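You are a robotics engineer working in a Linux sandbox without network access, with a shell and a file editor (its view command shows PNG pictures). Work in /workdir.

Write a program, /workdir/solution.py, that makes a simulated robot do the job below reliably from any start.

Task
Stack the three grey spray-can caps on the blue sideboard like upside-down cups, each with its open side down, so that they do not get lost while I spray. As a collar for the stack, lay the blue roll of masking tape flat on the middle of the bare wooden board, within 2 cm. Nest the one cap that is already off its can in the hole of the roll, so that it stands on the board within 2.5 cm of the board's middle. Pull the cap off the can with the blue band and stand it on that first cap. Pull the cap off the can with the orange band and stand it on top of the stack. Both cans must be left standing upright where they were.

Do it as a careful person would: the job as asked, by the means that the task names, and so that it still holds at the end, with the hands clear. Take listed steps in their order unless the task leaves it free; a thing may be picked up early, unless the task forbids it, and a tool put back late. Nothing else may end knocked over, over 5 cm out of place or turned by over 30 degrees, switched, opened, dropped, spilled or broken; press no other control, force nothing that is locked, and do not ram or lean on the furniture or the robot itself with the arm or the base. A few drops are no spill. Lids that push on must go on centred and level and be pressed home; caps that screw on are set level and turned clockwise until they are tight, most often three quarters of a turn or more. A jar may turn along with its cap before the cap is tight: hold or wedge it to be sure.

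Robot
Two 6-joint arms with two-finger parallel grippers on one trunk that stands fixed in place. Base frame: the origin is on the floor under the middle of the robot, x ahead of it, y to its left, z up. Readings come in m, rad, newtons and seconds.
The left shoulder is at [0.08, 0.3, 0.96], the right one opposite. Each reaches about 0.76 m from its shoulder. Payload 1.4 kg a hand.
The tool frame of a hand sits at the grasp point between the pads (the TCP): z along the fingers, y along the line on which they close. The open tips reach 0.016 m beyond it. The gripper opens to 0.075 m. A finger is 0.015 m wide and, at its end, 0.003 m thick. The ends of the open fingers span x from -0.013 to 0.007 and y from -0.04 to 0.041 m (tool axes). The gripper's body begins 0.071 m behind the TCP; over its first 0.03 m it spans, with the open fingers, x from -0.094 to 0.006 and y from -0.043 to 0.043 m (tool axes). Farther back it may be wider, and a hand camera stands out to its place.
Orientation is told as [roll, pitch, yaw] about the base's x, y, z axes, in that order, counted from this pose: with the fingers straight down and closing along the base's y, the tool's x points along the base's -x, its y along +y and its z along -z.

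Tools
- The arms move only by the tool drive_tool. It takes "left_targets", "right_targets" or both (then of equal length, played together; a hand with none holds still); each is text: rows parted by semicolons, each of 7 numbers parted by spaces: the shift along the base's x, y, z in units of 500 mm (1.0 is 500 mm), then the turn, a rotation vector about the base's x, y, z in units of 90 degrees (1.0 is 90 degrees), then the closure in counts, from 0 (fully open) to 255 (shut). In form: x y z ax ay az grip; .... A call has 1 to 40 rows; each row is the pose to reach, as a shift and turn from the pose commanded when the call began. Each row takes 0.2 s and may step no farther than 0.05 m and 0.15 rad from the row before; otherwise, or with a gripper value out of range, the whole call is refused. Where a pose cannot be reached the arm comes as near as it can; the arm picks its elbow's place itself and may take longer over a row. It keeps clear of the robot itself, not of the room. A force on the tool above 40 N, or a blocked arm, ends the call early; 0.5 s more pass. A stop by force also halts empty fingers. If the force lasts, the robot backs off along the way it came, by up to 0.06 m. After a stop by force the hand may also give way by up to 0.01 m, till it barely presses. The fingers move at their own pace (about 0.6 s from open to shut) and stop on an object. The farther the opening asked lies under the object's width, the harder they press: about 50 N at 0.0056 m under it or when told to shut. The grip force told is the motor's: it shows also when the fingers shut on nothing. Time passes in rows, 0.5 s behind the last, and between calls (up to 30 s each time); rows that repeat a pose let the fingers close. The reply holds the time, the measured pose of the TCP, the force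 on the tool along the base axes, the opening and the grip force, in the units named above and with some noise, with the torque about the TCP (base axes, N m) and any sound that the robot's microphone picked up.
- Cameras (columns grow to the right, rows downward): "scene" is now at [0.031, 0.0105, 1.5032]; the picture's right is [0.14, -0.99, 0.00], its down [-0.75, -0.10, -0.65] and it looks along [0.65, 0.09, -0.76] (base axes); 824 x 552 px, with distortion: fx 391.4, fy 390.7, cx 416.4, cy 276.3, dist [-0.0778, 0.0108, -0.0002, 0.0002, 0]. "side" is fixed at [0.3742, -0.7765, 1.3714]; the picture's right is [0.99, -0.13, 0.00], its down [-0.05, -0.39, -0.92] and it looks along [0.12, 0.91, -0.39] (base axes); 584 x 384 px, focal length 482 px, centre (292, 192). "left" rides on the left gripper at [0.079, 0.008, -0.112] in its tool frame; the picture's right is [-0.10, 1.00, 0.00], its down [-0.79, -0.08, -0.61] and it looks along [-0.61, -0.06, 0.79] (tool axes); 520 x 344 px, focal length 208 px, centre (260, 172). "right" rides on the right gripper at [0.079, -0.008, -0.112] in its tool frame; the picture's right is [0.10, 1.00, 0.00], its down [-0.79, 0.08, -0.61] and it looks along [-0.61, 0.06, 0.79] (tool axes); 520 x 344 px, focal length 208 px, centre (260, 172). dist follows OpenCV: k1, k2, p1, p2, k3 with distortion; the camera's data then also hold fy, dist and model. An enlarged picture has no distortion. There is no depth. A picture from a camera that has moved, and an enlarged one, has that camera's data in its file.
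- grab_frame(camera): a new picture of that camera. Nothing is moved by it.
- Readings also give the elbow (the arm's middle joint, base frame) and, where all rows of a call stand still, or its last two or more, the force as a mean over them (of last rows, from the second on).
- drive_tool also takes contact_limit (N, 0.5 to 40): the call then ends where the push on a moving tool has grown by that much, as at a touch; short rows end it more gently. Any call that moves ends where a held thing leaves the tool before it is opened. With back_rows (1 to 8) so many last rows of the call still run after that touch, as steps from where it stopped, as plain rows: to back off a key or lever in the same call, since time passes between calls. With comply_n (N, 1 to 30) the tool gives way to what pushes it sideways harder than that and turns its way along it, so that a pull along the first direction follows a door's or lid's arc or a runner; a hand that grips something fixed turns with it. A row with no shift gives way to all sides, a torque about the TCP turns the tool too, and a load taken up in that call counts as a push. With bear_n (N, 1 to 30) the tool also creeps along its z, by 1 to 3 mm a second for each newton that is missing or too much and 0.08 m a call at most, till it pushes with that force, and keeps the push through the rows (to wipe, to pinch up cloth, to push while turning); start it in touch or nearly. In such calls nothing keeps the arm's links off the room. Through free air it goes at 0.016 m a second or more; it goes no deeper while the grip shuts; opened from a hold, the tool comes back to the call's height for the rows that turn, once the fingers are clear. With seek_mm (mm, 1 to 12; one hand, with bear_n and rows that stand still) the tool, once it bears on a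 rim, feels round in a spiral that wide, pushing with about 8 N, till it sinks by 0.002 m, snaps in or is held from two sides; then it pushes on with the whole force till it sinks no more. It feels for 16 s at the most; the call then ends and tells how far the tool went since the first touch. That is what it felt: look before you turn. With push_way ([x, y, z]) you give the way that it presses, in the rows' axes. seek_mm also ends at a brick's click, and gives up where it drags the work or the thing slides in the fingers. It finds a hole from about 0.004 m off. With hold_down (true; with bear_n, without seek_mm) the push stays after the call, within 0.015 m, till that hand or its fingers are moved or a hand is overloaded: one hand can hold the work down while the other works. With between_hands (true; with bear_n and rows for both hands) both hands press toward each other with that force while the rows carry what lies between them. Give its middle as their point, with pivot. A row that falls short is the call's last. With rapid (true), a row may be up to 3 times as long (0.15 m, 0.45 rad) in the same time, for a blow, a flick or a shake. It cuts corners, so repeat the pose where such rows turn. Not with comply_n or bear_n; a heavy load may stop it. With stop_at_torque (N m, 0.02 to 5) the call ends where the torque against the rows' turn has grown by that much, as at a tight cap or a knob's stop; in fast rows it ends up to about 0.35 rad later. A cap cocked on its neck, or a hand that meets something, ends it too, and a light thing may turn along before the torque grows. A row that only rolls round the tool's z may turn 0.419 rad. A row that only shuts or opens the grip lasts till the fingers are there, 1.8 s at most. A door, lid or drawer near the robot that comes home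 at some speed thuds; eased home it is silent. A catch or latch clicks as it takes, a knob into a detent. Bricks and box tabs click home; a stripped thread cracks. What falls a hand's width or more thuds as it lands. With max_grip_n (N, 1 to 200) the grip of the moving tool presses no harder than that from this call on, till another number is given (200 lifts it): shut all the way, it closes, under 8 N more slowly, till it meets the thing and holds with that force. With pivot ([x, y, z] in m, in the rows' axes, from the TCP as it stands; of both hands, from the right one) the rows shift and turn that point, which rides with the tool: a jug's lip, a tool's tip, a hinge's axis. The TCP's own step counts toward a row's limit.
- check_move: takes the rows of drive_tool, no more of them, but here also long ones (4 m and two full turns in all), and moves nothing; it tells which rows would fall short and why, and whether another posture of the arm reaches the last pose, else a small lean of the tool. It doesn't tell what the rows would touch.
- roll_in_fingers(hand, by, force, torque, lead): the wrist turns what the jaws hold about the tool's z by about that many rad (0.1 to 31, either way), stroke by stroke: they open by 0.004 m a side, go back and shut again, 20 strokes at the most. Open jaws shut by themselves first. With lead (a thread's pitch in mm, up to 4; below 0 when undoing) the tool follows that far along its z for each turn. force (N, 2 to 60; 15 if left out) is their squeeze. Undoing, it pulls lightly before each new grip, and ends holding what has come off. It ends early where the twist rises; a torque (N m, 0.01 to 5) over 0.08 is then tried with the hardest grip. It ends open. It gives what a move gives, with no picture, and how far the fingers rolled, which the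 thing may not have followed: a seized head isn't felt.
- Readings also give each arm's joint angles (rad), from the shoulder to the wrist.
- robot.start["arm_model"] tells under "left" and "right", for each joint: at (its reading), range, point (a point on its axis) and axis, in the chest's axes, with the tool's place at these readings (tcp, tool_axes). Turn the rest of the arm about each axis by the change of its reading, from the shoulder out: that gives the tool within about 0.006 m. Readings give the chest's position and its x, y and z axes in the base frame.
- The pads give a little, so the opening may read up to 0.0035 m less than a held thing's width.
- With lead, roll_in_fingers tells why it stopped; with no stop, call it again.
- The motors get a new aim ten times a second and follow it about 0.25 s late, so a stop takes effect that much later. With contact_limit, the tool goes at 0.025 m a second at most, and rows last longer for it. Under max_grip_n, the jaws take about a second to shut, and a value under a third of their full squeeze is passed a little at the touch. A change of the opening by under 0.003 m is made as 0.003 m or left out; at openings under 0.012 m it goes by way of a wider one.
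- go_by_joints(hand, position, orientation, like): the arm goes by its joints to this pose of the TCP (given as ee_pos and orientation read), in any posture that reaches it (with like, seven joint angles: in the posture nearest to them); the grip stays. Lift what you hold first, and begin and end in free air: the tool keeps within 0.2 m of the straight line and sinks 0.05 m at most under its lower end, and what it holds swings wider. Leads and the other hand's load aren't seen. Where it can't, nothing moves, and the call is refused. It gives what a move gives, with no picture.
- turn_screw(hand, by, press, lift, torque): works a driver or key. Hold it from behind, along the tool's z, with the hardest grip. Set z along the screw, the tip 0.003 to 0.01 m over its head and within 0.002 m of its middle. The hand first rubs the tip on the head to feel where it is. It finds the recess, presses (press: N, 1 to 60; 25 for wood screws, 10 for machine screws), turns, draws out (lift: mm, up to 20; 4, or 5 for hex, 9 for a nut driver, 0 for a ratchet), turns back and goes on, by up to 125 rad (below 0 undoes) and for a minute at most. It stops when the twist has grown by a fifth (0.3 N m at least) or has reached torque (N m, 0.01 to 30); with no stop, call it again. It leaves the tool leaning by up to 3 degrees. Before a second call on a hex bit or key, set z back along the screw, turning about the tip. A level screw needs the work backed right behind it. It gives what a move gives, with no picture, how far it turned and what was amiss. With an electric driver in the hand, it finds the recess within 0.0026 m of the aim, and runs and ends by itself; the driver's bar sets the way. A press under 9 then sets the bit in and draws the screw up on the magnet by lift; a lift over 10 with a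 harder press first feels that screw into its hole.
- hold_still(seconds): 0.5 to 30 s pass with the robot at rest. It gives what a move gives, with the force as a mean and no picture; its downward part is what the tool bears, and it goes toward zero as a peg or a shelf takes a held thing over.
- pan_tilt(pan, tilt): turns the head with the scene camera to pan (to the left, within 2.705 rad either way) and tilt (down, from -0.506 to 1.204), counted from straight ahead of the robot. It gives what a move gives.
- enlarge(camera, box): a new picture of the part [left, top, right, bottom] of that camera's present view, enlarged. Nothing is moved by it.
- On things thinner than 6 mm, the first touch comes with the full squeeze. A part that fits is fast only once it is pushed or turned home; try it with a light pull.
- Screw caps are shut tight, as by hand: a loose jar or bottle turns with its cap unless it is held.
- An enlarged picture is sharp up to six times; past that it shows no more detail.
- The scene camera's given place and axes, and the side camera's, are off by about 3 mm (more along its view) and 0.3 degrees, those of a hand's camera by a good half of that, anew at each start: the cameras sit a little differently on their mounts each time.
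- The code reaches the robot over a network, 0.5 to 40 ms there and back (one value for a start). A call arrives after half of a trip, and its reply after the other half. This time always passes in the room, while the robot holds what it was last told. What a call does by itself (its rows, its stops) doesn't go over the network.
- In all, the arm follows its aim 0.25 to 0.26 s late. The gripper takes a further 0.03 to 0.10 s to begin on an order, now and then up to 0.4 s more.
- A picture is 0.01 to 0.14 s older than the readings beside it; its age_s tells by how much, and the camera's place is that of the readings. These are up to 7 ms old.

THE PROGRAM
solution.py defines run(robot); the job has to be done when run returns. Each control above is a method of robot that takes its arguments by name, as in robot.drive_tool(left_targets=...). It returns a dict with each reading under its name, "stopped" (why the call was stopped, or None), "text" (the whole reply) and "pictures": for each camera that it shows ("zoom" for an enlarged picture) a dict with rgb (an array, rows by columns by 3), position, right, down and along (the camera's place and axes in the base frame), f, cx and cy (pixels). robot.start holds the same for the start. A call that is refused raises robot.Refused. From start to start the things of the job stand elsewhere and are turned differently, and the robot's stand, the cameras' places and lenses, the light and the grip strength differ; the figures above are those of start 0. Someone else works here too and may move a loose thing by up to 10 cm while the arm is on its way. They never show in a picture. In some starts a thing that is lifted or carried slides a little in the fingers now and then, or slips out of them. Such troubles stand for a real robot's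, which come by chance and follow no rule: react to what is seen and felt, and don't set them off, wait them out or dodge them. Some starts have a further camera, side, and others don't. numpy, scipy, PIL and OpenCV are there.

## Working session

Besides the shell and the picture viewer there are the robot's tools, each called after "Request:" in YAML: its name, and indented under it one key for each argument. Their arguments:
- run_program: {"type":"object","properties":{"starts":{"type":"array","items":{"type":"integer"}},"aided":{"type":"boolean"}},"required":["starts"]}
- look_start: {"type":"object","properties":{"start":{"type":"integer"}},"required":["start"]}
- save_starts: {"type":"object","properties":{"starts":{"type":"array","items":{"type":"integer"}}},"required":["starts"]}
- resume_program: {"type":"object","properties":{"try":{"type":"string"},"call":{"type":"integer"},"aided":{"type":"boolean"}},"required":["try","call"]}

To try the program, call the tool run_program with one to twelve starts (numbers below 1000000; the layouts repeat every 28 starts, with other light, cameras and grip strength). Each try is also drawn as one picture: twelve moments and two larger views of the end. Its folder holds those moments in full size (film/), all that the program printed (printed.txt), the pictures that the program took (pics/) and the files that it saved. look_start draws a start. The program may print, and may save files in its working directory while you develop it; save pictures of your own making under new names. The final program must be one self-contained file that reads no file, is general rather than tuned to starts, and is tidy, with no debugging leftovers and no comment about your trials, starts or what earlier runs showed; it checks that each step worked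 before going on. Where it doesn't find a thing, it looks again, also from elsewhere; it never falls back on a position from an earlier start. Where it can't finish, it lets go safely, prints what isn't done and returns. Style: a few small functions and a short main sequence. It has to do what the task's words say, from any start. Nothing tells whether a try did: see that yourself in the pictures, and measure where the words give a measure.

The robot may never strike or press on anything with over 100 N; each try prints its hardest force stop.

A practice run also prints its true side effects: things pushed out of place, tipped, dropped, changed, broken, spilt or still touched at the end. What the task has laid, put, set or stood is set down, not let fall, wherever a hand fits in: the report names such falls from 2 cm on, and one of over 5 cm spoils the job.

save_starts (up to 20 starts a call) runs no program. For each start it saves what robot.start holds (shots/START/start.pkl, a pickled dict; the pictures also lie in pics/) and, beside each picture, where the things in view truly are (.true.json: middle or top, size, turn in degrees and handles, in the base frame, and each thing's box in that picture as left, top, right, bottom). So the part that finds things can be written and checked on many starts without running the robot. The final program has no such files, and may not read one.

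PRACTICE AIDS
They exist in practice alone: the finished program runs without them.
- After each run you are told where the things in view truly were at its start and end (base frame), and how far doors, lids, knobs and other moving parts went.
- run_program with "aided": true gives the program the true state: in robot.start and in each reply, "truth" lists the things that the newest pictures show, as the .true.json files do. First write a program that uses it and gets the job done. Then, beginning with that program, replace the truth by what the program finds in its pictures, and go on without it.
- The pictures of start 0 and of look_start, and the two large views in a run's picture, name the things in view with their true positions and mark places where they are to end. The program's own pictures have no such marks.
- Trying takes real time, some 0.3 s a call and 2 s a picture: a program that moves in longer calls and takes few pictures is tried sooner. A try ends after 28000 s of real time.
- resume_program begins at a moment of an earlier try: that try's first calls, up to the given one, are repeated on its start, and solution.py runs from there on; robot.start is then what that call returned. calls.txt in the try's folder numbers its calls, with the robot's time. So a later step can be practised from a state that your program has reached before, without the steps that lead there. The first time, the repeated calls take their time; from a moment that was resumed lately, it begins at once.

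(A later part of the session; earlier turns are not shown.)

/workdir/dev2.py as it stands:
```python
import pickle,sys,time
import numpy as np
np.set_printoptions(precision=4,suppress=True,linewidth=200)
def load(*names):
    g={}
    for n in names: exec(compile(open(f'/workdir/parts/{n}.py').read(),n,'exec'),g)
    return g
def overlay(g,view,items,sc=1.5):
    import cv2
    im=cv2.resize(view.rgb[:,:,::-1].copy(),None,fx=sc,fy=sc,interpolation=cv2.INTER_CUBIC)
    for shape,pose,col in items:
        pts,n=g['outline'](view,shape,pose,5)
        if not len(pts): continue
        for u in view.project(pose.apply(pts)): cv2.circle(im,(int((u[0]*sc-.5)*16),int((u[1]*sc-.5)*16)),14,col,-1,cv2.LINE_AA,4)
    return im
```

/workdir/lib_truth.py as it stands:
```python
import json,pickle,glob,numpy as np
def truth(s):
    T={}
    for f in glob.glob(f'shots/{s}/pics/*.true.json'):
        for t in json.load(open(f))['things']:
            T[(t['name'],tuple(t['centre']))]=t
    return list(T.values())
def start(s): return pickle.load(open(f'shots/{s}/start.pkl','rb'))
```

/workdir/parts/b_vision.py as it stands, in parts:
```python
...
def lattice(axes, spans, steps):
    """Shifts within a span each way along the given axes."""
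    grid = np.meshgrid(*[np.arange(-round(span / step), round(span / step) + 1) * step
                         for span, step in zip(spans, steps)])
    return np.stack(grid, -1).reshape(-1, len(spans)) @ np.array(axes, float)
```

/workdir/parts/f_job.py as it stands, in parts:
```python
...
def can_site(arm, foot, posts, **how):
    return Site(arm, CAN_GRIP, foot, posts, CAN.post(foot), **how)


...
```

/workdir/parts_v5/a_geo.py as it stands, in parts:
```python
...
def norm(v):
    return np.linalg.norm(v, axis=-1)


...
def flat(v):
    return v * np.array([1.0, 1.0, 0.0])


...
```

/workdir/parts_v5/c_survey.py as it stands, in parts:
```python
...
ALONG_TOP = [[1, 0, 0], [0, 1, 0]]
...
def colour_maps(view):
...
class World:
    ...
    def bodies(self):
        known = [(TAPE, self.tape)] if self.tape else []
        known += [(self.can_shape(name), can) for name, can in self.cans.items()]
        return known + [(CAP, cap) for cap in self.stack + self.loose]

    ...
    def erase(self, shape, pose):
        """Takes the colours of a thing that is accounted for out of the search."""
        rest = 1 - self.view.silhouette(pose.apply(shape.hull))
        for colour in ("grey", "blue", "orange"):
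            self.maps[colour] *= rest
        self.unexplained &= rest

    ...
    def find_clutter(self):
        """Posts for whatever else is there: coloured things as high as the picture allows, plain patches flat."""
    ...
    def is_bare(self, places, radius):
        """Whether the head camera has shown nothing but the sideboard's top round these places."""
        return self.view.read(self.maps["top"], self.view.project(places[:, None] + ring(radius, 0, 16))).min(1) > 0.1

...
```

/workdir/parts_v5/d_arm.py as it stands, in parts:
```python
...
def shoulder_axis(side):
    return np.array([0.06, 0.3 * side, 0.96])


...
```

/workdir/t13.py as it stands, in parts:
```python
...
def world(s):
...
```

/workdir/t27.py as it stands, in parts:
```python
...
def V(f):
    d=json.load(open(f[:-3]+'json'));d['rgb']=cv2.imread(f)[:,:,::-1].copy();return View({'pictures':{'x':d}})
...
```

Request:
run_program:
  starts: [301,303,306,310,313,316,319,322,325,329,332,335]

```text
start 301: the program ran to its end; ended at 537 s after 444 calls; force stops 0; side effects: none; picture: runs/042_start301/film.png
truly, at the start (base frame, m): masking tape middle [0.411, 0.204, 0.812], turned -15.0 degrees; bare sample board middle [0.648, 0.063, 0.809], turned -108.0 degrees; lid middle [0.41, 0.01, 0.826], turned 90.0 degrees; spray can middle [0.543, 0.246, 0.889], turned 112.0 degrees; lid middle [0.543, 0.246, 0.973], turned 112.0 degrees; spray can middle [0.429, -0.082, 0.889], turned -104.0 degrees; lid middle [0.429, -0.082, 0.973], turned -104.0 degrees; dial middle [0.42, 0.49, 0.848], turned to 0.0 degrees (shut 0.0, open 355.0); kitchen timer middle [0.42, 0.49, 0.817], turned 90.0 degrees; kitchen scale middle [0.61, 0.44, 0.809], turned 90.0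 degrees; hand vacuum middle [0.52, -0.521, 0.876], turned 100.0 degrees; top sideboard drawer middle [0.474, -0.15, 0.63], slid to 0.0 (shut 0.0, open 0.308)
truly, at the end (base frame, m): masking tape middle [0.653, 0.062, 0.83], turned -30.0 degrees; bare sample board middle [0.648, 0.063, 0.809], turned -108.0 degrees; lid middle [0.652, 0.061, 0.844], turned 104.0 degrees; spray can middle [0.539, 0.247, 0.889], turned 107.0 degrees; lid middle [0.651, 0.06, 0.895], turned -15.0 degrees; spray can middle [0.432, -0.082, 0.889], turned -104.0 degrees; lid middle [0.653, 0.059, 0.947], turned -11.0 degrees; hand vacuum power button middle [0.506, -0.442, 0.952], slid to -0.0 (shut 0.0, open 0.002); dial middle [0.42, 0.49, 0.848], turned to 0.0 degrees (shut 0.0, open 355.0); kitchen timer middle [0.42, 0.49, 0.817], turned 90.0 degrees; hand vacuum middle [0.52, -0.521, 0.876], turned 100.0 degrees; kitchen scale middle [0.61, 0.44, 0.809], turned 90.0 degrees
truly, parts that move: dial turns from 0 (shut) to 355 (open) degrees: 0 at the start, 0 to 0 on the way, 0 at the end; top sideboard drawer slides from 0 (shut) to 308 (open) mm: 0 at the start, 0 to 0 on the way, 0 at the end; hand vacuum power button slides from 0 (shut) to 2 (open) mm: -0 at the start, -0 to -0 on the way, -0 at the end; kitchen scale tare button slides from 0 (shut) to 2 (open) mm: -0 at the start, -0 to -0 on the way, -0 at the end; left sideboard door turns from 0 (shut) to 108 (open) degrees: 0 at the start, 0 to 0 on the way, 0 at the end
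The caps are stacked in the roll and both cans are in their places.

start 303: the program ran to its end; ended at 502 s after 383 calls; force stops 0; side effects: none; picture: runs/042_start303/film.png
truly, at the start (base frame, m): masking tape middle [0.421, 0.1, 0.812], turned 90.0 degrees; bare sample board middle [0.663, 0.027, 0.809], turned -9.0 degrees; lid middle [0.411, -0.03, 0.826], turned 90.0 degrees; spray can middle [0.541, 0.211, 0.889], turned 23.0 degrees; lid middle [0.541, 0.211, 0.973], turned 23.0 degrees; spray can middle [0.529, -0.199, 0.889], turned 41.0 degrees; lid middle [0.529, -0.199, 0.973], turned 41.0 degrees; dial middle [0.421, 0.45, 0.848], turned to 0.0 degrees (shut 0.0, open 355.0); kitchen timer middle [0.421, 0.45, 0.817], turned 90.0 degrees; hand vacuum power button middle [0.556, -0.442, 0.952], slid to -0.0 (shut 0.0, open 0.002); kitchen scale middle [0.611, 0.4, 0.809], turned 90.0 degrees; hand vacuum middle [0.57, -0.521, 0.876], turned 100.0 degrees; top sideboard drawer middle [0.524, -0.15, 0.63], slid to 0.0 (shut 0.0, open 0.308); kitchen scale tare button middle [0.697, 0.455, 0.819], slid to -0.0 (shut 0.0, open 0.002)
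truly, at the end (base frame, m): masking tape middle [0.655, 0.027, 0.83], turned 114.0 degrees; bare sample board middle [0.663, 0.027, 0.809], turned -9.0 degrees; lid middle [0.654, 0.029, 0.844], turned 108.0 degrees; spray can middle [0.54, 0.214, 0.889], turned 25.0 degrees; lid middle [0.656, 0.027, 0.895], turned -74.0 degrees; spray can middle [0.531, -0.197, 0.889], turned 41.0 degrees; lid middle [0.658, 0.027, 0.947], turned -150.0 degrees; dial middle [0.421, 0.45, 0.848], turned to 0.0 degrees (shut 0.0, open 355.0); kitchen timer middle [0.421, 0.45, 0.817], turned 90.0 degrees; hand vacuum power button middle [0.556, -0.442, 0.952], slid to -0.0 (shut 0.0, open 0.002); hand vacuum middle [0.57, -0.521, 0.876], turned 100.0 degrees; kitchen scale middle [0.611, 0.4, 0.809], turned 90.0 degrees
truly, parts that move: dial turns from 0 (shut) to 355 (open) degrees: 0 at the start, 0 to 0 on the way, 0 at the end; hand vacuum power button slides from 0 (shut) to 2 (open) mm: -0 at the start, -0 to -0 on the way, -0 at the end; top sideboard drawer slides from 0 (shut) to 308 (open) mm: 0 at the start, 0 to 0 on the way, 0 at the end; kitchen scale tare button slides from 0 (shut) to 2 (open) mm: -0 at the start, -0 to -0 on the way, -0 at the end; left sideboard door turns from 0 (shut) to 108 (open) degrees: 0 at the start, 0 to 0 on the way, 0 at the end
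The caps are stacked in the roll and both cans are in their places.

start 306: the program ran to its end; ended at 628 s after 508 calls; force stops 0; side effects: none; picture: runs/042_start306/film.png
truly, at the start (base frame, m): masking tape middle [0.45, -0.02, 0.812], turned 143.0 degrees; bare sample board middle [0.655, -0.143, 0.809], turned -54.0 degrees; lid middle [0.46, -0.172, 0.826], turned 90.0 degrees; spray can middle [0.423, 0.132, 0.889], turned 28.0 degrees; lid middle [0.423, 0.132, 0.973], turned 28.0 degrees; spray can middle [0.437, -0.309, 0.889], turned -158.0 degrees; lid middle [0.437, -0.309, 0.973], turned -158.0 degrees; dial middle [0.47, 0.308, 0.848], turned to 0.0 degrees (shut 0.0, open 355.0); kitchen timer middle [0.47, 0.308, 0.817], turned 90.0 degrees; kitchen scale middle [0.66, 0.258, 0.809], turned 90.0 degrees; top sideboard drawer middle [0.524, -0.2, 0.63], slid to 0.0 (shut 0.0, open 0.308); kitchen scale tare button middle [0.746, 0.313, 0.819], slid to -0.0 (shut 0.0, open 0.002); hand vacuum power button middle [0.556, -0.492, 0.952], slid to -0.0 (shut 0.0, open 0.002); hand vacuum middle [0.57, -0.571, 0.876], turned 100.0 degrees
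truly, at the end (base frame, m): masking tape middle [0.659, -0.144, 0.83], turned 110.0 degrees; bare sample board middle [0.655, -0.143, 0.809], turned -54.0 degrees; lid middle [0.66, -0.145, 0.844], turned 87.0 degrees; spray can middle [0.424, 0.13, 0.889], turned 27.0 degrees; lid middle [0.658, -0.14, 0.895], turned -147.0 degrees; spray can middle [0.436, -0.304, 0.889], turned -157.0 degrees; lid middle [0.661, -0.139, 0.947], turned -15.0 degrees; hand vacuum power button middle [0.556, -0.492, 0.952], slid to -0.0 (shut 0.0, open 0.002); dial middle [0.47, 0.308, 0.848], turned to 0.0 degrees (shut 0.0, open 355.0); kitchen timer middle [0.47, 0.308, 0.817], turned 90.0 degrees; hand vacuum middle [0.57, -0.571, 0.876], turned 100.0 degrees
truly, parts that move: dial turns from 0 (shut) to 355 (open) degrees: 0 at the start, 0 to 0 on the way, 0 at the end; top sideboard drawer slides from 0 (shut) to 308 (open) mm: 0 at the start, 0 to 0 on the way, 0 at the end; kitchen scale tare button slides from 0 (shut) to 2 (open) mm: -0 at the start, -0 to -0 on the way, -0 at the end; hand vacuum power button slides from 0 (shut) to 2 (open) mm: -0 at the start, -0 to -0 on the way, -0 at the end
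The caps are stacked in the roll and both cans are in their places.

start 310: the program ran to its end; ended at 503 s after 397 calls; force stops 0; side effects: none; picture: runs/042_start310/film.png
truly, at the start (base frame, m): masking tape middle [0.393, 0.141, 0.812], turned -116.0 degrees; bare sample board middle [0.625, -0.028, 0.809], turned -175.0 degrees; lid middle [0.456, -0.03, 0.826], turned 90.0 degrees; spray can middle [0.542, 0.22, 0.889], turned 155.0 degrees; lid middle [0.542, 0.22, 0.973], turned 155.0 degrees; spray can middle [0.402, -0.178, 0.889], turned 166.0 degrees; lid middle [0.402, -0.178, 0.973], turned 166.0 degrees; dial middle [0.466, 0.45, 0.848], turned to 0.0 degrees (shut 0.0, open 355.0); kitchen timer middle [0.466, 0.45, 0.817], turned 90.0 degrees; hand vacuum middle [0.52, -0.521, 0.876], turned 100.0 degrees; kitchen scale middle [0.656, 0.4, 0.809], turned 90.0 degrees; top sideboard drawer middle [0.474, -0.15, 0.63], slid to 0.0 (shut 0.0, open 0.308)
truly, at the end (base frame, m): masking tape middle [0.629, -0.024, 0.83], turned -122.0 degrees; bare sample board middle [0.625, -0.028, 0.809], turned -175.0 degrees; lid middle [0.629, -0.024, 0.844], turned 99.0 degrees; spray can middle [0.538, 0.223, 0.889], turned 152.0 degrees; lid middle [0.629, -0.027, 0.895], turned 28.0 degrees; spray can middle [0.404, -0.18, 0.889], turned 169.0 degrees; lid middle [0.627, -0.027, 0.947], turned -96.0 degrees; hand vacuum power button middle [0.506, -0.442, 0.952], slid to -0.0 (shut 0.0, open 0.002); dial middle [0.466, 0.45, 0.848], turned to 0.0 degrees (shut 0.0, open 355.0); kitchen timer middle [0.466, 0.45, 0.817], turned 90.0 degrees; hand vacuum middle [0.52, -0.521, 0.876], turned 100.0 degrees; kitchen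 scale middle [0.656, 0.4, 0.809], turned 90.0 degrees
truly, parts that move: dial turns from 0 (shut) to 355 (open) degrees: 0 at the start, 0 to 0 on the way, 0 at the end; top sideboard drawer slides from 0 (shut) to 308 (open) mm: 0 at the start, 0 to 0 on the way, 0 at the end; hand vacuum power button slides from 0 (shut) to 2 (open) mm: -0 at the start, -0 to -0 on the way, -0 at the end; left sideboard door turns from 0 (shut) to 108 (open) degrees: 0 at the start, 0 to 0 on the way, 0 at the end; kitchen scale tare button slides from 0 (shut) to 2 (open) mm: -0 at the start, -0 to -0 on the way, -0 at the end
The caps are stacked in the roll and both cans are in their places.

start 313: the program ran to its end; ended at 782 s after 610 calls; force stops 0; side effects: none; picture: runs/042_start313/film.png
truly, at the start (base frame, m): masking tape middle [0.445, 0.148, 0.812], turned 115.0 degrees; bare sample board middle [0.731, -0.073, 0.809], turned 101.0 degrees; lid middle [0.503, -0.03, 0.826], turned 90.0 degrees; spray can middle [0.472, 0.29, 0.889], turned 139.0 degrees; lid middle [0.472, 0.29, 0.973], turned 139.0 degrees; spray can middle [0.527, -0.163, 0.889], turned -160.0 degrees; lid middle [0.527, -0.163, 0.973], turned -160.0 degrees; hand vacuum middle [0.57, -0.521, 0.876], turned 100.0 degrees; top sideboard drawer middle [0.524, -0.15, 0.63], slid to 0.0 (shut 0.0, open 0.308); kitchen scale middle [0.703, 0.4, 0.809], turned 90.0 degrees
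truly, at the end (base frame, m): masking tape middle [0.727, -0.073, 0.83], turned 60.0 degrees; bare sample board middle [0.731, -0.073, 0.809], turned 101.0 degrees; lid middle [0.728, -0.076, 0.844], turned 78.0 degrees; spray can middle [0.47, 0.286, 0.889], turned 145.0 degrees; lid middle [0.726, -0.076, 0.895], turned -45.0 degrees; spray can middle [0.525, -0.162, 0.889], turned -165.0 degrees; lid middle [0.728, -0.072, 0.947], turned -96.0 degrees; hand vacuum power button middle [0.556, -0.442, 0.952], slid to -0.0 (shut 0.0, open 0.002); dial middle [0.513, 0.45, 0.848], turned to 0.0 degrees (shut 0.0, open 355.0); kitchen timer middle [0.513, 0.45, 0.817], turned 90.0 degrees; hand vacuum middle [0.57, -0.521, 0.876], turned 100.0 degrees
truly, parts that move: top sideboard drawer slides from 0 (shut) to 308 (open) mm: 0 at the start, 0 to 0 on the way, 0 at the end; dial turns from 0 (shut) to 355 (open) degrees: 0 at the start, 0 to 0 on the way, 0 at the end; hand vacuum power button slides from 0 (shut) to 2 (open) mm: -0 at the start, -0 to -0 on the way, -0 at the end; left sideboard door turns from 0 (shut) to 108 (open) degrees: 0 at the start, 0 to 0 on the way, 0 at the end; kitchen scale tare button slides from 0 (shut) to 2 (open) mm: -0 at the start, -0 to -0 on the way, -0 at the end
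Setback: stopped in row 2 (left hand): the arm was blocked; the commanded pose is now the measured one.
The caps are stacked in the roll and both cans are in their places.

start 316: the program ran to its end; ended at 653 s after 501 calls; force stops 0; side effects: none; picture: runs/042_start316/film.png
truly, at the start (base frame, m): masking tape middle [0.446, 0.061, 0.812], turned 180.0 degrees; bare sample board middle [0.683, 0.104, 0.809], turned 57.0 degrees; lid middle [0.46, -0.097, 0.826], turned 90.0 degrees; spray can middle [0.411, 0.205, 0.889], turned 178.0 degrees; lid middle [0.411, 0.205, 0.973], turned 178.0 degrees; spray can middle [0.483, -0.228, 0.889], turned 30.0 degrees; lid middle [0.483, -0.228, 0.973], turned 30.0 degrees; dial middle [0.47, 0.383, 0.848], turned to 0.0 degrees (shut 0.0, open 355.0); kitchen timer middle [0.47, 0.383, 0.817], turned 90.0 degrees; kitchen scale middle [0.66, 0.333, 0.809], turned 90.0 degrees; hand vacuum middle [0.57, -0.521, 0.876], turned 100.0 degrees; top sideboard drawer middle [0.524, -0.15, 0.63], slid to 0.0 (shut 0.0, open 0.308)
truly, at the end (base frame, m): masking tape middle [0.681, 0.106, 0.83], turned -173.0 degrees; bare sample board middle [0.683, 0.104, 0.809], turned 57.0 degrees; lid middle [0.681, 0.105, 0.844], turned 108.0 degrees; spray can middle [0.418, 0.204, 0.889], turned 166.0 degrees; lid middle [0.68, 0.107, 0.895], turned 33.0 degrees; spray can middle [0.483, -0.229, 0.889], turned 30.0 degrees; lid middle [0.677, 0.111, 0.947], turned 150.0 degrees; hand vacuum power button middle [0.556, -0.442, 0.952], slid to -0.0 (shut 0.0, open 0.002); dial middle [0.47, 0.383, 0.848], turned to 0.0 degrees (shut 0.0, open 355.0); kitchen timer middle [0.47, 0.383,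 0.817], turned 90.0 degrees; hand vacuum middle [0.57, -0.521, 0.876], turned 100.0 degrees
truly, parts that move: dial turns from 0 (shut) to 355 (open) degrees: 0 at the start, 0 to 0 on the way, 0 at the end; top sideboard drawer slides from 0 (shut) to 308 (open) mm: 0 at the start, 0 to 0 on the way, 0 at the end; hand vacuum power button slides from 0 (shut) to 2 (open) mm: -0 at the start, -0 to -0 on the way, -0 at the end; kitchen scale tare button slides from 0 (shut) to 2 (open) mm: -0 at the start, -0 to -0 on the way, -0 at the end
Setback: stopped in row 2 (left hand): the held thing left the tool; the commanded pose is now the measured one.
Setback: the left arm did not get there.
The caps are stacked in the roll and both cans are in their places.

start 319: the program ran to its end; ended at 557 s after 450 calls; force stops 0; side effects: none; picture: runs/042_start319/film.png
truly, at the start (base frame, m): masking tape middle [0.431, 0.038, 0.812], turned -172.0 degrees; bare sample board middle [0.648, 0.01, 0.809], turned 140.0 degrees; lid middle [0.41, -0.112, 0.826], turned 90.0 degrees; spray can middle [0.41, 0.246, 0.889], turned -69.0 degrees; lid middle [0.41, 0.246, 0.973], turned -69.0 degrees; spray can middle [0.547, -0.209, 0.889], turned 38.0 degrees; lid middle [0.547, -0.209, 0.973], turned 38.0 degrees; dial middle [0.42, 0.368, 0.848], turned to 0.0 degrees (shut 0.0, open 355.0); kitchen timer middle [0.42, 0.368, 0.817], turned 90.0 degrees; kitchen scale middle [0.61, 0.318, 0.809], turned 90.0 degrees; top sideboard drawer middle [0.474, -0.3, 0.63], slid to 0.0 (shut 0.0, open 0.308); hand vacuum power button middle [0.506, -0.592, 0.952], slid to -0.0 (shut 0.0, open 0.002); hand vacuum middle [0.52, -0.671, 0.876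], turned 100.0 degrees
truly, at the end (base frame, m): masking tape middle [0.652, 0.01, 0.83], turned -154.0 degrees; bare sample board middle [0.648, 0.01, 0.809], turned 140.0 degrees; lid middle [0.649, 0.009, 0.844], turned 114.0 degrees; spray can middle [0.411, 0.245, 0.889], turned -69.0 degrees; lid middle [0.649, 0.009, 0.895], turned 115.0 degrees; spray can middle [0.548, -0.206, 0.889], turned 37.0 degrees; lid middle [0.648, 0.007, 0.947], turned -155.0 degrees; dial middle [0.42, 0.368, 0.848], turned to 0.0 degrees (shut 0.0, open 355.0); kitchen timer middle [0.42, 0.368, 0.817], turned 90.0 degrees; hand vacuum power button middle [0.506, -0.592, 0.952], slid to -0.0 (shut 0.0, open 0.002); hand vacuum middle [0.52, -0.671, 0.876], turned 100.0 degrees; kitchen scale middle [0.61, 0.318, 0.809], turned 90.0 degrees
truly, parts that move: dial turns from 0 (shut) to 355 (open) degrees: 0 at the start, 0 to 0 on the way, 0 at the end; top sideboard drawer slides from 0 (shut) to 308 (open) mm: 0 at the start, 0 to 0 on the way, 0 at the end; hand vacuum power button slides from 0 (shut) to 2 (open) mm: -0 at the start, -0 to -0 on the way, -0 at the end; kitchen scale tare button slides from 0 (shut) to 2 (open) mm: -0 at the start, -0 to -0 on the way, -0 at the end; left sideboard door turns from 0 (shut) to 108 (open) degrees: 0 at the start, 0 to 0 on the way, 0 at the end
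The caps are stacked in the roll and both cans are in their places.

start 322: the program ran to its end; ended at 620 s after 488 calls; force stops 0; side effects: none; picture: runs/042_start322/film.png
truly, at the start (base frame, m): masking tape middle [0.45, 0.189, 0.812], turned -93.0 degrees; bare sample board middle [0.646, 0.048, 0.809], turned -88.0 degrees; lid middle [0.46, 0.046, 0.826], turned 90.0 degrees; spray can middle [0.511, 0.325, 0.889], turned -45.0 degrees; lid middle [0.511, 0.325, 0.973], turned -45.0 degrees; spray can middle [0.498, -0.071, 0.889], turned 170.0 degrees; lid middle [0.498, -0.071, 0.973], turned 170.0 degrees; hand vacuum middle [0.57, -0.471, 0.876], turned 100.0 degrees; dial middle [0.47, 0.526, 0.848], turned to 0.0 degrees (shut 0.0, open 355.0); kitchen timer middle [0.47, 0.526, 0.817], turned 90.0 degrees; top sideboard drawer middle [0.524, -0.1, 0.63], slid to 0.0 (shut 0.0, open 0.308); kitchen scale middle [0.66, 0.476, 0.809], turned 90.0 degrees
truly, at the end (base frame, m): masking tape middle [0.651, 0.041, 0.83], turned -112.0 degrees; bare sample board middle [0.646, 0.048, 0.809], turned -88.0 degrees; lid middle [0.653, 0.043, 0.844], turned 99.0 degrees; spray can middle [0.504, 0.314, 0.889], turned -94.0 degrees; lid middle [0.652, 0.045, 0.895], turned 165.0 degrees; spray can middle [0.498, -0.071, 0.889], turned 170.0 degrees; lid middle [0.653, 0.044, 0.947], turned -36.0 degrees; hand vacuum power button middle [0.556, -0.392, 0.952], slid to -0.0 (shut 0.0, open 0.002); dial middle [0.47, 0.526, 0.848], turned to 0.0 degrees (shut 0.0, open 355.0); kitchen timer middle [0.47, 0.526, 0.817], turned 90.0 degrees; hand vacuum middle [0.57, -0.471, 0.876], turned 100.0 degrees; kitchen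 scale middle [0.66, 0.476, 0.809], turned 90.0 degrees
truly, parts that move: dial turns from 0 (shut) to 355 (open) degrees: 0 at the start, 0 to 0 on the way, 0 at the end; top sideboard drawer slides from 0 (shut) to 308 (open) mm: 0 at the start, 0 to 0 on the way, 0 at the end; hand vacuum power button slides from 0 (shut) to 2 (open) mm: -0 at the start, -0 to -0 on the way, -0 at the end; left sideboard door turns from 0 (shut) to 108 (open) degrees: 0 at the start, 0 to 0 on the way, 0 at the end; kitchen scale tare button slides from 0 (shut) to 2 (open) mm: -0 at the start, -0 to -0 on the way, -0 at the end
Setback: stopped in row 33 (left hand): the held thing left the tool; the commanded pose is now the measured one.
The caps are stacked in the roll and both cans are in their places.

start 325: the program ran to its end; ended at 515 s after 421 calls; force stops 0; side effects: none; picture: runs/042_start325/film.png
truly, at the start (base frame, m): masking tape middle [0.438, -0.008, 0.812], turned 9.0 degrees; bare sample board middle [0.653, 0.007, 0.809], turned 170.0 degrees; lid middle [0.46, -0.124, 0.826], turned 90.0 degrees; spray can middle [0.445, 0.172, 0.889], turned -154.0 degrees; lid middle [0.445, 0.172, 0.973], turned -154.0 degrees; spray can middle [0.519, -0.261, 0.889], turned -162.0 degrees; lid middle [0.519, -0.261, 0.973], turned -162.0 degrees; dial middle [0.47, 0.356, 0.848], turned to 0.0 degrees (shut 0.0, open 355.0); kitchen timer middle [0.47, 0.356, 0.817], turned 90.0 degrees; kitchen scale middle [0.66, 0.306, 0.809], turned 90.0 degrees; hand vacuum middle [0.57, -0.521, 0.876], turned 100.0 degrees; kitchen scale tare button middle [0.746, 0.361, 0.819], slid to -0.0 (shut 0.0, open 0.002); top sideboard drawer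 middle [0.524, -0.15, 0.63], slid to 0.0 (shut 0.0, open 0.308)
truly, at the end (base frame, m): masking tape middle [0.646, 0.006, 0.83], turned 13.0 degrees; bare sample board middle [0.653, 0.007, 0.809], turned 170.0 degrees; lid middle [0.645, 0.006, 0.844], turned 95.0 degrees; spray can middle [0.446, 0.168, 0.889], turned -154.0 degrees; lid middle [0.645, 0.005, 0.895], turned 42.0 degrees; spray can middle [0.52, -0.258, 0.889], turned -162.0 degrees; lid middle [0.647, 0.002, 0.947], turned 10.0 degrees; hand vacuum power button middle [0.556, -0.442, 0.952], slid to -0.0 (shut 0.0, open 0.002); dial middle [0.47, 0.356, 0.848], turned to 0.0 degrees (shut 0.0, open 355.0); kitchen timer middle [0.47, 0.356, 0.817], turned 90.0 degrees; hand vacuum middle [0.57, -0.521, 0.876], turned 100.0 degrees
truly, parts that move: dial turns from 0 (shut) to 355 (open) degrees: 0 at the start, 0 to 0 on the way, 0 at the end; kitchen scale tare button slides from 0 (shut) to 2 (open) mm: -0 at the start, -0 to -0 on the way, -0 at the end; top sideboard drawer slides from 0 (shut) to 308 (open) mm: 0 at the start, 0 to 0 on the way, 0 at the end; hand vacuum power button slides from 0 (shut) to 2 (open) mm: -0 at the start, -0 to -0 on the way, -0 at the end
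The caps are stacked in the roll and both cans are in their places.

start 329: the program ran to its end; ended at 547 s after 418 calls; force stops 0; side effects: none; picture: runs/042_start329/film.png
truly, at the start (base frame, m): masking tape middle [0.411, 0.204, 0.812], turned -15.0 degrees; bare sample board middle [0.648, 0.063, 0.809], turned -108.0 degrees; lid middle [0.41, 0.01, 0.826], turned 90.0 degrees; spray can middle [0.543, 0.246, 0.889], turned 112.0 degrees; lid middle [0.543, 0.246, 0.973], turned 112.0 degrees; spray can middle [0.429, -0.082, 0.889], turned -104.0 degrees; lid middle [0.429, -0.082, 0.973], turned -104.0 degrees; dial middle [0.42, 0.49, 0.848], turned to 0.0 degrees (shut 0.0, open 355.0); kitchen timer middle [0.42, 0.49, 0.817], turned 90.0 degrees; hand vacuum power button middle [0.506, -0.442, 0.952], slid to -0.0 (shut 0.0, open 0.002); kitchen scale middle [0.61, 0.44, 0.809], turned 90.0 degrees; hand vacuum middle [0.52, -0.521, 0.876], turned 100.0 degrees; top sideboard drawer middle [0.474, -0.15, 0.63], slid to 0.0 (shut 0.0, open 0.308)
truly, at the end (base frame, m): masking tape middle [0.651, 0.06, 0.83], turned -33.0 degrees; bare sample board middle [0.648, 0.063, 0.809], turned -108.0 degrees; lid middle [0.651, 0.061, 0.844], turned 108.0 degrees; spray can middle [0.543, 0.247, 0.889], turned 112.0 degrees; lid middle [0.653, 0.059, 0.895], turned -2.0 degrees; spray can middle [0.431, -0.083, 0.889], turned -104.0 degrees; lid middle [0.655, 0.06, 0.947], turned -11.0 degrees; hand vacuum power button middle [0.506, -0.442, 0.952], slid to -0.0 (shut 0.0, open 0.002); dial middle [0.42, 0.49, 0.848], turned to 0.0 degrees (shut 0.0, open 355.0); kitchen timer middle [0.42, 0.49, 0.817], turned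 90.0 degrees; hand vacuum middle [0.52, -0.521, 0.876], turned 100.0 degrees; kitchen scale middle [0.61, 0.44, 0.809], turned 90.0 degrees
truly, parts that move: dial turns from 0 (shut) to 355 (open) degrees: 0 at the start, 0 to 0 on the way, 0 at the end; hand vacuum power button slides from 0 (shut) to 2 (open) mm: -0 at the start, -0 to -0 on the way, -0 at the end; top sideboard drawer slides from 0 (shut) to 308 (open) mm: 0 at the start, 0 to 0 on the way, 0 at the end; kitchen scale tare button slides from 0 (shut) to 2 (open) mm: -0 at the start, -0 to -0 on the way, -0 at the end; left sideboard door turns from 0 (shut) to 108 (open) degrees: 0 at the start, 0 to 0 on the way, 0 at the end
Setback: the right hand does not see the thing where it was.
The caps are stacked in the roll and both cans are in their places.

start 332: the program ran to its end; ended at 778 s after 594 calls; force stops 0; side effects: none; picture: runs/042_start332/film.png
truly, at the start (base frame, m): masking tape middle [0.491, 0.142, 0.812], turned 115.0 degrees; bare sample board middle [0.698, -0.053, 0.809], turned 68.0 degrees; lid middle [0.46, -0.062, 0.826], turned 90.0 degrees; spray can middle [0.478, 0.286, 0.889], turned -48.0 degrees; lid middle [0.478, 0.286, 0.973], turned -48.0 degrees; spray can middle [0.462, -0.182, 0.889], turned 158.0 degrees; lid middle [0.462, -0.182, 0.973], turned 158.0 degrees; dial middle [0.47, 0.418, 0.848], turned to 0.0 degrees (shut 0.0, open 355.0); kitchen timer middle [0.47, 0.418, 0.817], turned 90.0 degrees; hand vacuum power button middle [0.556, -0.442, 0.952], slid to -0.0 (shut 0.0, open 0.002); hand vacuum middle [0.57, -0.521, 0.876], turned 100.0 degrees; top sideboard drawer middle [0.524, -0.15, 0.63],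 slid to 0.0 (shut 0.0, open 0.308); kitchen scale middle [0.66, 0.368, 0.809], turned 90.0 degrees
truly, at the end (base frame, m): masking tape middle [0.692, -0.054, 0.83], turned 91.0 degrees; bare sample board middle [0.698, -0.053, 0.809], turned 68.0 degrees; lid middle [0.692, -0.052, 0.844], turned 81.0 degrees; spray can middle [0.479, 0.288, 0.889], turned -47.0 degrees; lid middle [0.692, -0.05, 0.895], turned -161.0 degrees; spray can middle [0.461, -0.184, 0.889], turned 168.0 degrees; lid middle [0.693, -0.049, 0.947], turned -129.0 degrees; dial middle [0.47, 0.418, 0.848], turned to 0.0 degrees (shut 0.0, open 355.0); hand vacuum power button middle [0.556, -0.442, 0.952], slid to -0.0 (shut 0.0, open 0.002); kitchen timer middle [0.47, 0.418, 0.817], turned 90.0 degrees; hand vacuum middle [0.57, -0.521, 0.876], turned 100.0 degrees; kitchen scale middle [0.66, 0.368, 0.809], turned 90.0 degrees
truly, parts that move: dial turns from 0 (shut) to 355 (open) degrees: 0 at the start, 0 to 0 on the way, 0 at the end; hand vacuum power button slides from 0 (shut) to 2 (open) mm: -0 at the start, -0 to -0 on the way, -0 at the end; top sideboard drawer slides from 0 (shut) to 308 (open) mm: 0 at the start, 0 to 0 on the way, 0 at the end; kitchen scale tare button slides from 0 (shut) to 2 (open) mm: -0 at the start, -0 to -0 on the way, -0 at the end
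Setback: stopped in row 2 (left hand): the arm was blocked; the commanded pose is now the measured one.
Setback: stopped in row 2 (left hand): the arm was blocked; the commanded pose is now the measured one.
Setback: stopped in row 1 (left hand): the arm was blocked; the commanded pose is now the measured one.
Setback: stopped in row 30 (right hand): the held thing left the tool; the commanded pose is now the measured one.
The caps are stacked in the roll and both cans are in their places.

start 335: the program ran to its end; ended at 597 s after 480 calls; force stops 0; side effects: none; picture: runs/042_start335/film.png
truly, at the start (base frame, m): masking tape middle [0.463, 0.137, 0.812], turned -87.0 degrees; bare sample board middle [0.655, 0.207, 0.809], turned -38.0 degrees; lid middle [0.46, 0.028, 0.826], turned 90.0 degrees; spray can middle [0.471, 0.296, 0.889], turned -149.0 degrees; lid middle [0.471, 0.296, 0.973], turned -149.0 degrees; spray can middle [0.551, -0.117, 0.889], turned -68.0 degrees; lid middle [0.551, -0.117, 0.973], turned -68.0 degrees; hand vacuum power button middle [0.556, -0.442, 0.952], slid to -0.0 (shut 0.0, open 0.002); hand vacuum middle [0.57, -0.521, 0.876], turned 100.0 degrees; dial middle [0.47, 0.508, 0.848], turned to 0.0 degrees (shut 0.0, open 355.0); kitchen timer middle [0.47, 0.508, 0.817], turned 90.0 degrees; top sideboard drawer middle [0.524, -0.15, 0.63], slid to 0.0 (shut 0.0, open 0.308); kitchen scale middle [0.66, 0.458, 0.809], turned 90.0 degrees
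truly, at the end (base frame, m): masking tape middle [0.66, 0.208, 0.83], turned -52.0 degrees; bare sample board middle [0.655, 0.207, 0.809], turned -38.0 degrees; lid middle [0.663, 0.209, 0.844], turned 126.0 degrees; spray can middle [0.471, 0.295, 0.889], turned -150.0 degrees; lid middle [0.662, 0.208, 0.895], turned 151.0 degrees; spray can middle [0.555, -0.119, 0.889], turned 0.0 degrees; lid middle [0.664, 0.21, 0.947], turned 130.0 degrees; hand vacuum power button middle [0.556, -0.442, 0.952], slid to -0.0 (shut 0.0, open 0.002); dial middle [0.47, 0.508, 0.848], turned to 0.0 degrees (shut 0.0, open 355.0); kitchen timer middle [0.47, 0.508, 0.817], turned 90.0 degrees; hand vacuum middle [0.57, -0.521, 0.876], turned 100.0 degrees; kitchen scale middle [0.66, 0.458, 0.809], turned 90.0 degrees
truly, parts that move: hand vacuum power button slides from 0 (shut) to 2 (open) mm: -0 at the start, -0 to -0 on the way, -0 at the end; dial turns from 0 (shut) to 355 (open) degrees: 0 at the start, 0 to 0 on the way, 0 at the end; top sideboard drawer slides from 0 (shut) to 308 (open) mm: 0 at the start, 0 to 0 on the way, 0 at the end; kitchen scale tare button slides from 0 (shut) to 2 (open) mm: -0 at the start, -0 to -0 on the way, -0 at the end; left sideboard door turns from 0 (shut) to 108 (open) degrees: 0 at the start, 0 to 0 on the way, 0 at the end
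Setback: the right arm did not get there.
The caps are stacked in the roll and both cans are in their places.
```

```bash
cd /workdir && cmp solution.py good_042.py && cmp solution.py runs/042_start332/solution.py; python3 - <<'E'
import glob,cv2,numpy as np,os
T=[]
for r in sorted(glob.glob('runs/042_*')):
    f=sorted(glob.glob(r+'/pics/*_scene.png'),key=lambda f:int(os.path.basename(f).split('_')[0]))[-1]
    im=cv2.imread(f)[130:400,170:690];im=cv2.resize(im,(560,290));cv2.putText(im,r[-3:],(5,20),0,0.7,(0,0,255),2);T.append(im)
cv2.imwrite('/tmp/m1.png',np.vstack([np.hstack(T[i:i+3]) for i in range(0,12,3)]))
E
grep -n "pan_tilt" runs/042_start332/calls.txt | tr '\n' ';'; echo; grep -n "pan_tilt" runs/042_start313/calls.txt | tr '\n' ';'
```

```text
4:4 5.3 s pan_tilt;28:28 66.5 s pan_tilt;36:36 72.5 s pan_tilt;74:74 122.4 s pan_tilt;106:106 168.6 s pan_tilt;146:146 224.3 s pan_tilt;188:188 276.5 s pan_tilt;263:263 345.6 s pan_tilt;370:370 496.0 s pan_tilt;468:468 651.5 s pan_tilt;529:529 710.5 s pan_tilt;588:588 774.7 s pan_tilt;
4:4 5.4 s pan_tilt;28:28 67.7 s pan_tilt;36:36 73.6 s pan_tilt;72:72 124.3 s pan_tilt;128:128 195.9 s pan_tilt;166:166 245.3 s pan_tilt;230:230 310.2 s pan_tilt;343:343 466.3 s pan_tilt;479:479 649.5 s pan_tilt;548:548 714.8 s pan_tilt;604:604 778.3 s pan_tilt;
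```

View /tmp/m1.png

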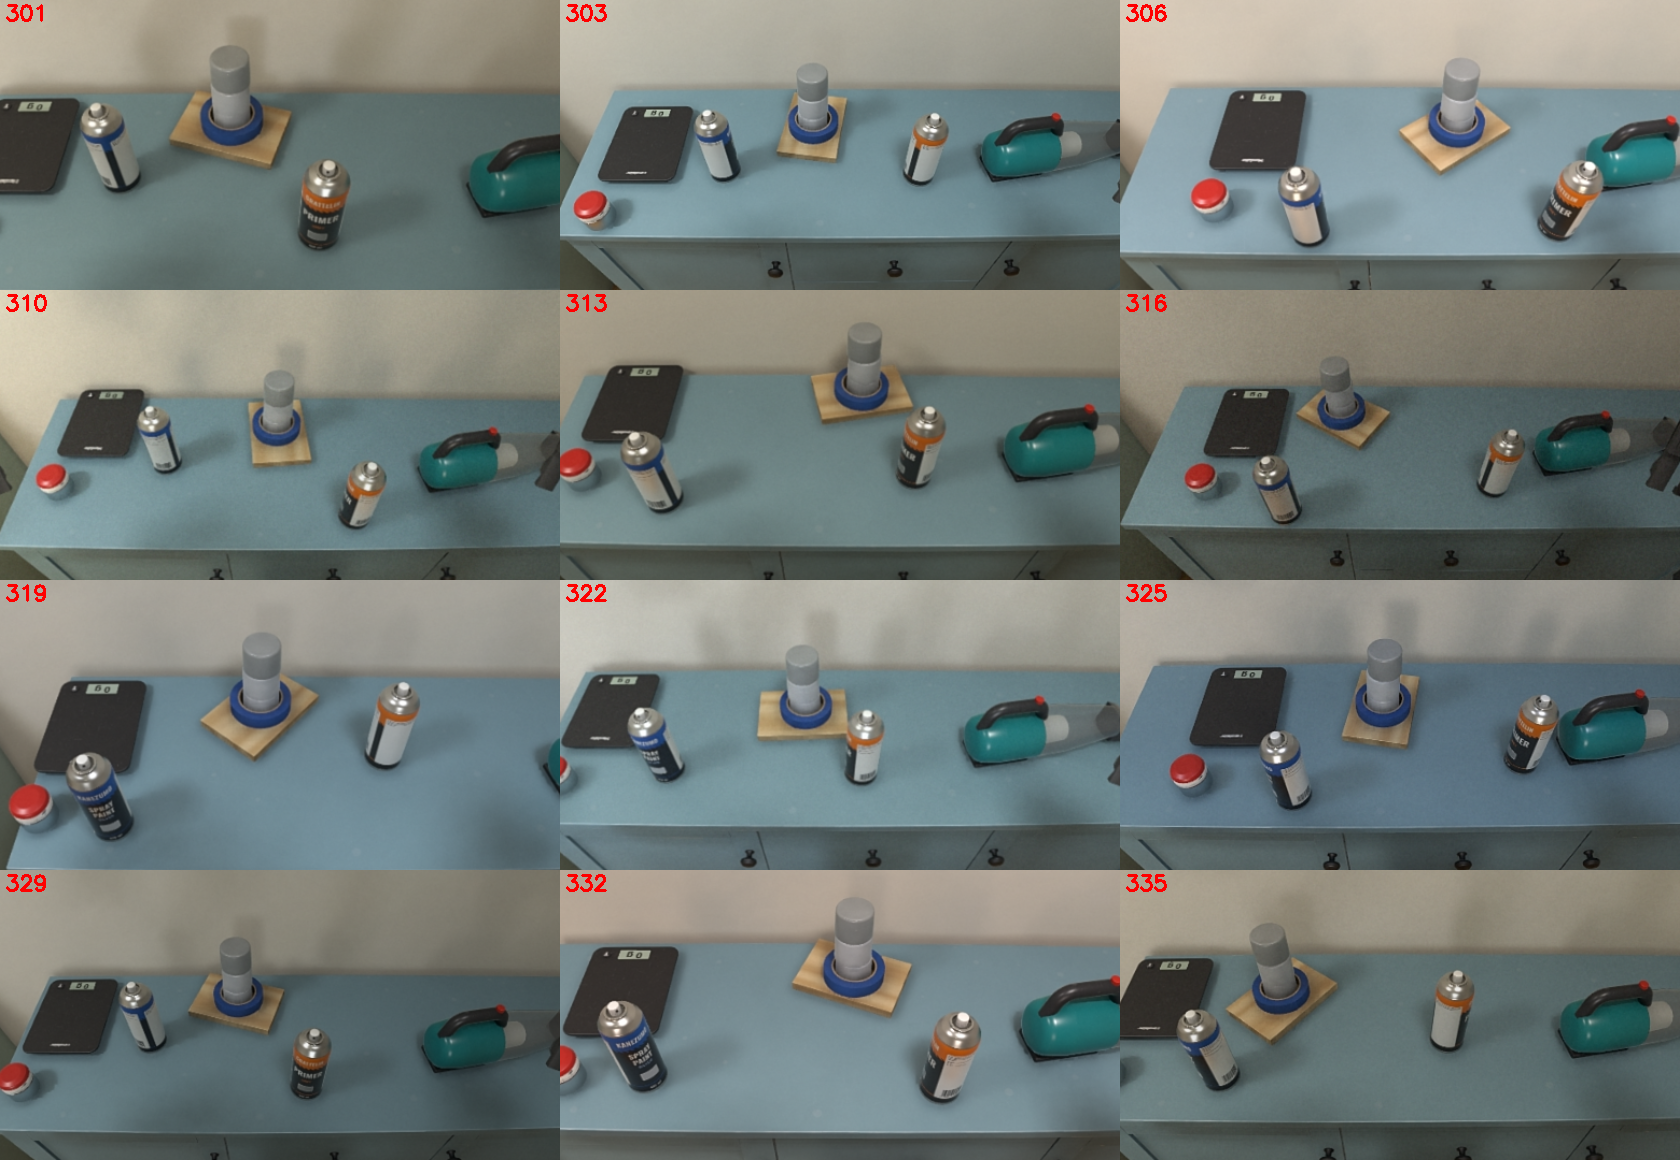

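View /workdir/runs/042_start332/film.png

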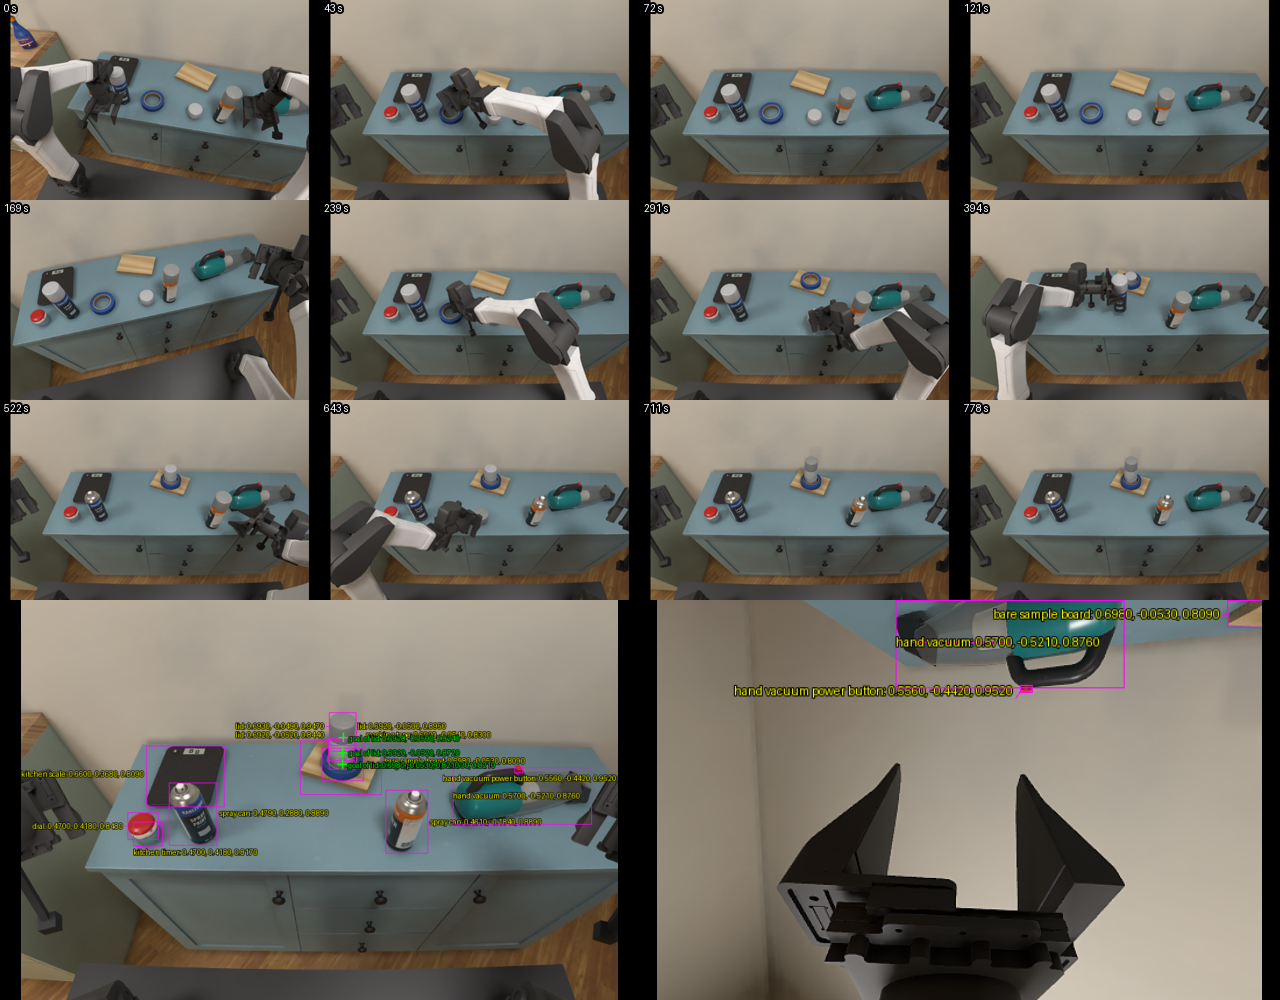

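```bash
cd /workdir && grep -h -A2 "> move_can" runs/041_*/log.txt runs/03[56]_*/log.txt | grep -v "^--" | cut -c1-100 | paste - - - | cut -c1-170; cat > t32.py <<'E'
from t13 import *
from t27 import V
import glob,os
for run in ('042_start332','042_start313','041_start234','041_start230','041_start248'):
    s=int(run.split('start')[1])%28;w,arms=world(s)
    f=sorted(glob.glob('runs/%s/pics/*_scene.png'%run))[1];w.view=V(f);w.maps=colour_maps(w.view)
    w.unexplained=(w.maps["top"]<0.1).astype(np.uint8)
    for sh,p in w.bodies(): w.erase(sh,p)
    w.find_clutter()
    for name,can in w.cans.items():
        if name=='blue' and s!=6: continue
        posts=w.posts(without=[can]);spots=lattice(ALONG_TOP,[0.09,0.15],[0.03,0.03])+can.p
        spots=spots[w.is_bare(spots,0.05)&(abs(spots[:,1])>0.2)&(abs(spots[:,1])>abs(can.p[1])+.05)]
        print(run,name,can.p[:2],'here',[round(can_site(a,can.p,posts).costs.min(),1) for a in arms],[round(norm(flat(can.p-shoulder_axis(a.side))),2) for a in arms])
        print('   ',[(tuple(sp[:2].round(2).tolist()),*[round(float(can_site(a,sp,posts).costs.min()),1) for a in arms]) for sp in spots[::2]])
E
python3 t32.py
```

```text
#43 74s > move_can orange	#43 74s > shut_on left	#43 74s   route l [ 0.466 -0.118  0.93 ] [-40.  86.] n 30 cost 0.0 0.0 0.0 cpu 1.6
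#621 804s > move_can orange	#621 804s > shut_on left	#621 804s   route l [ 0.481 -0.199  0.93 ] [-50.  86.] n 33 cost 0.0 0.0 0.0 cpu 2.2
#45 94s > move_can orange	#45 94s > shut_on left	#45 94s   route l [ 0.363 -0.12   0.93 ] [-54.  84.] n 31 cost 0.0 0.0 0.0 cpu 2.0
#462 625s > move_can orange	#462 625s > shut_on left	#462 625s   route l [ 0.407 -0.248  0.93 ] [-58.  84.] n 35 cost 0.0 0.0 0.0 cpu 2.1
#43 72s > move_can orange	#43 72s > shut_on left	#43 72s   route l [ 0.469 -0.113  0.93 ] [-40.  86.] n 30 cost 0.0 0.0 0.0 cpu 1.6
#510 650s > move_can orange	#510 650s > shut_on left	#510 650s   route l [ 0.464 -0.227  0.93 ] [-52.  86.] n 34 cost 0.0 0.0 0.0 cpu 1.4
#526 680s > move_can orange	#526 680s > shut_on left	#526 680s   route l [ 0.464 -0.227  0.93 ] [-52.  86.] n 34 cost 0.0 0.0 0.0 cpu 1.8
#536 705s > move_can orange	#536 705s > shut_on left	#536 705s   route l [ 0.45  -0.225  0.93 ] [-48.  88.] n 33 cost 0.0 0.0 0.0 cpu 1.9
#43 69s > move_can orange	#43 69s > shut_on left	#43 69s   route l [ 0.468 -0.115  0.93 ] [-40.  86.] n 30 cost 0.0 0.0 0.0 cpu 1.6
#521 621s > move_can orange	#521 621s > shut_on left	#521 621s   route l [ 0.398 -0.247  0.93 ] [-58.  86.] n 35 cost 0.0 0.0 0.0 cpu 1.7
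#551 660s > move_can orange	#551 660s > shut_on left	#551 660s   route l [ 0.398 -0.248  0.93 ] [-58.  86.] n 35 cost 0.0 0.0 0.0 cpu 1.6
#43 74s > move_can orange	#43 74s > shut_on left	#43 74s   route l [ 0.464 -0.116  0.93 ] [-40.  86.] n 30 cost 0.0 0.1 0.0 cpu 1.4
#551 667s > move_can orange	#551 667s > shut_on left	#551 667s   route l [ 0.392 -0.25   0.93 ] [-59.  86.] n 35 cost 0.0 0.1 0.0 cpu 1.7
#45 93s > move_can orange	#45 93s > shut_on left	#45 93s   route l [ 0.374 -0.124  0.93 ] [-54.  84.] n 30 cost 0.0 0.0 0.0 cpu 2.0
#490 640s > move_can orange	#490 640s > shut_on left	#490 640s   route l [ 0.41  -0.245  0.93 ] [-57.  84.] n 35 cost 0.0 0.0 0.0 cpu 2.7
042_start332 orange [ 0.462 -0.182] here [np.float64(0.0), np.float64(0.4)] [np.float64(0.63), np.float64(0.42)]
    [((0.43, -0.33), 0.2, 0.8), ((0.43, -0.3), 0.0, 0.8), ((0.49, -0.3), 0.3, 0.4), ((0.46, -0.27), 0.0, 0.5), ((0.4, -0.24), 0.0, 2.1)]
042_start313 orange [ 0.527 -0.163] here [np.float64(0.0), np.float64(0.2)] [np.float64(0.66), np.float64(0.49)]
    [((0.44, -0.31), 0.0, 0.7), ((0.44, -0.28), 0.0, 0.7), ((0.5, -0.28), 0.1, 0.4), ((0.56, -0.28), 10.8, 0.3), ((0.44, -0.25), 0.0, 0.7), ((0.5, -0.25), 0.0, 0.4), ((0.44, -0.22), 0.0, 0.6)]
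041_start234 orange [ 0.412 -0.185] here [np.float64(0.0), np.float64(0.9)] [np.float64(0.6), np.float64(0.37)]
    [((0.44, -0.34), 0.3, 0.6), ((0.5, -0.34), 27.2, 0.3), ((0.35, -0.24), 0.0, 7.5)]
041_start230 blue [0.445 0.166] here [np.float64(0.5), np.float64(0.1)] [np.float64(0.41), np.float64(0.6)]
    [((0.44, 0.29), 0.6, 0.0), ((0.5, 0.29), 0.3, 0.2), ((0.48, 0.32), 0.5, 0.4)]
041_start230 orange [ 0.495 -0.202] here [np.float64(0.1), np.float64(0.3)] [np.float64(0.66), np.float64(0.45)]
    [((0.44, -0.35), 1.4, 0.7), ((0.44, -0.32), 0.0, 0.7), ((0.44, -0.29), 0.0, 0.7), ((0.5, -0.29), 0.2, 0.4), ((0.46, -0.26), 0.0, 0.5)]
041_start248 orange [ 0.462 -0.182] here [np.float64(0.0), np.float64(0.4)] [np.float64(0.63), np.float64(0.42)]
    [((0.43, -0.33), 0.2, 0.8), ((0.43, -0.3), 0.0, 0.8), ((0.49, -0.3), 0.3, 0.4), ((0.43, -0.27), 0.0, 0.8), ((0.37, -0.24), 0.0, 3.3)]
```

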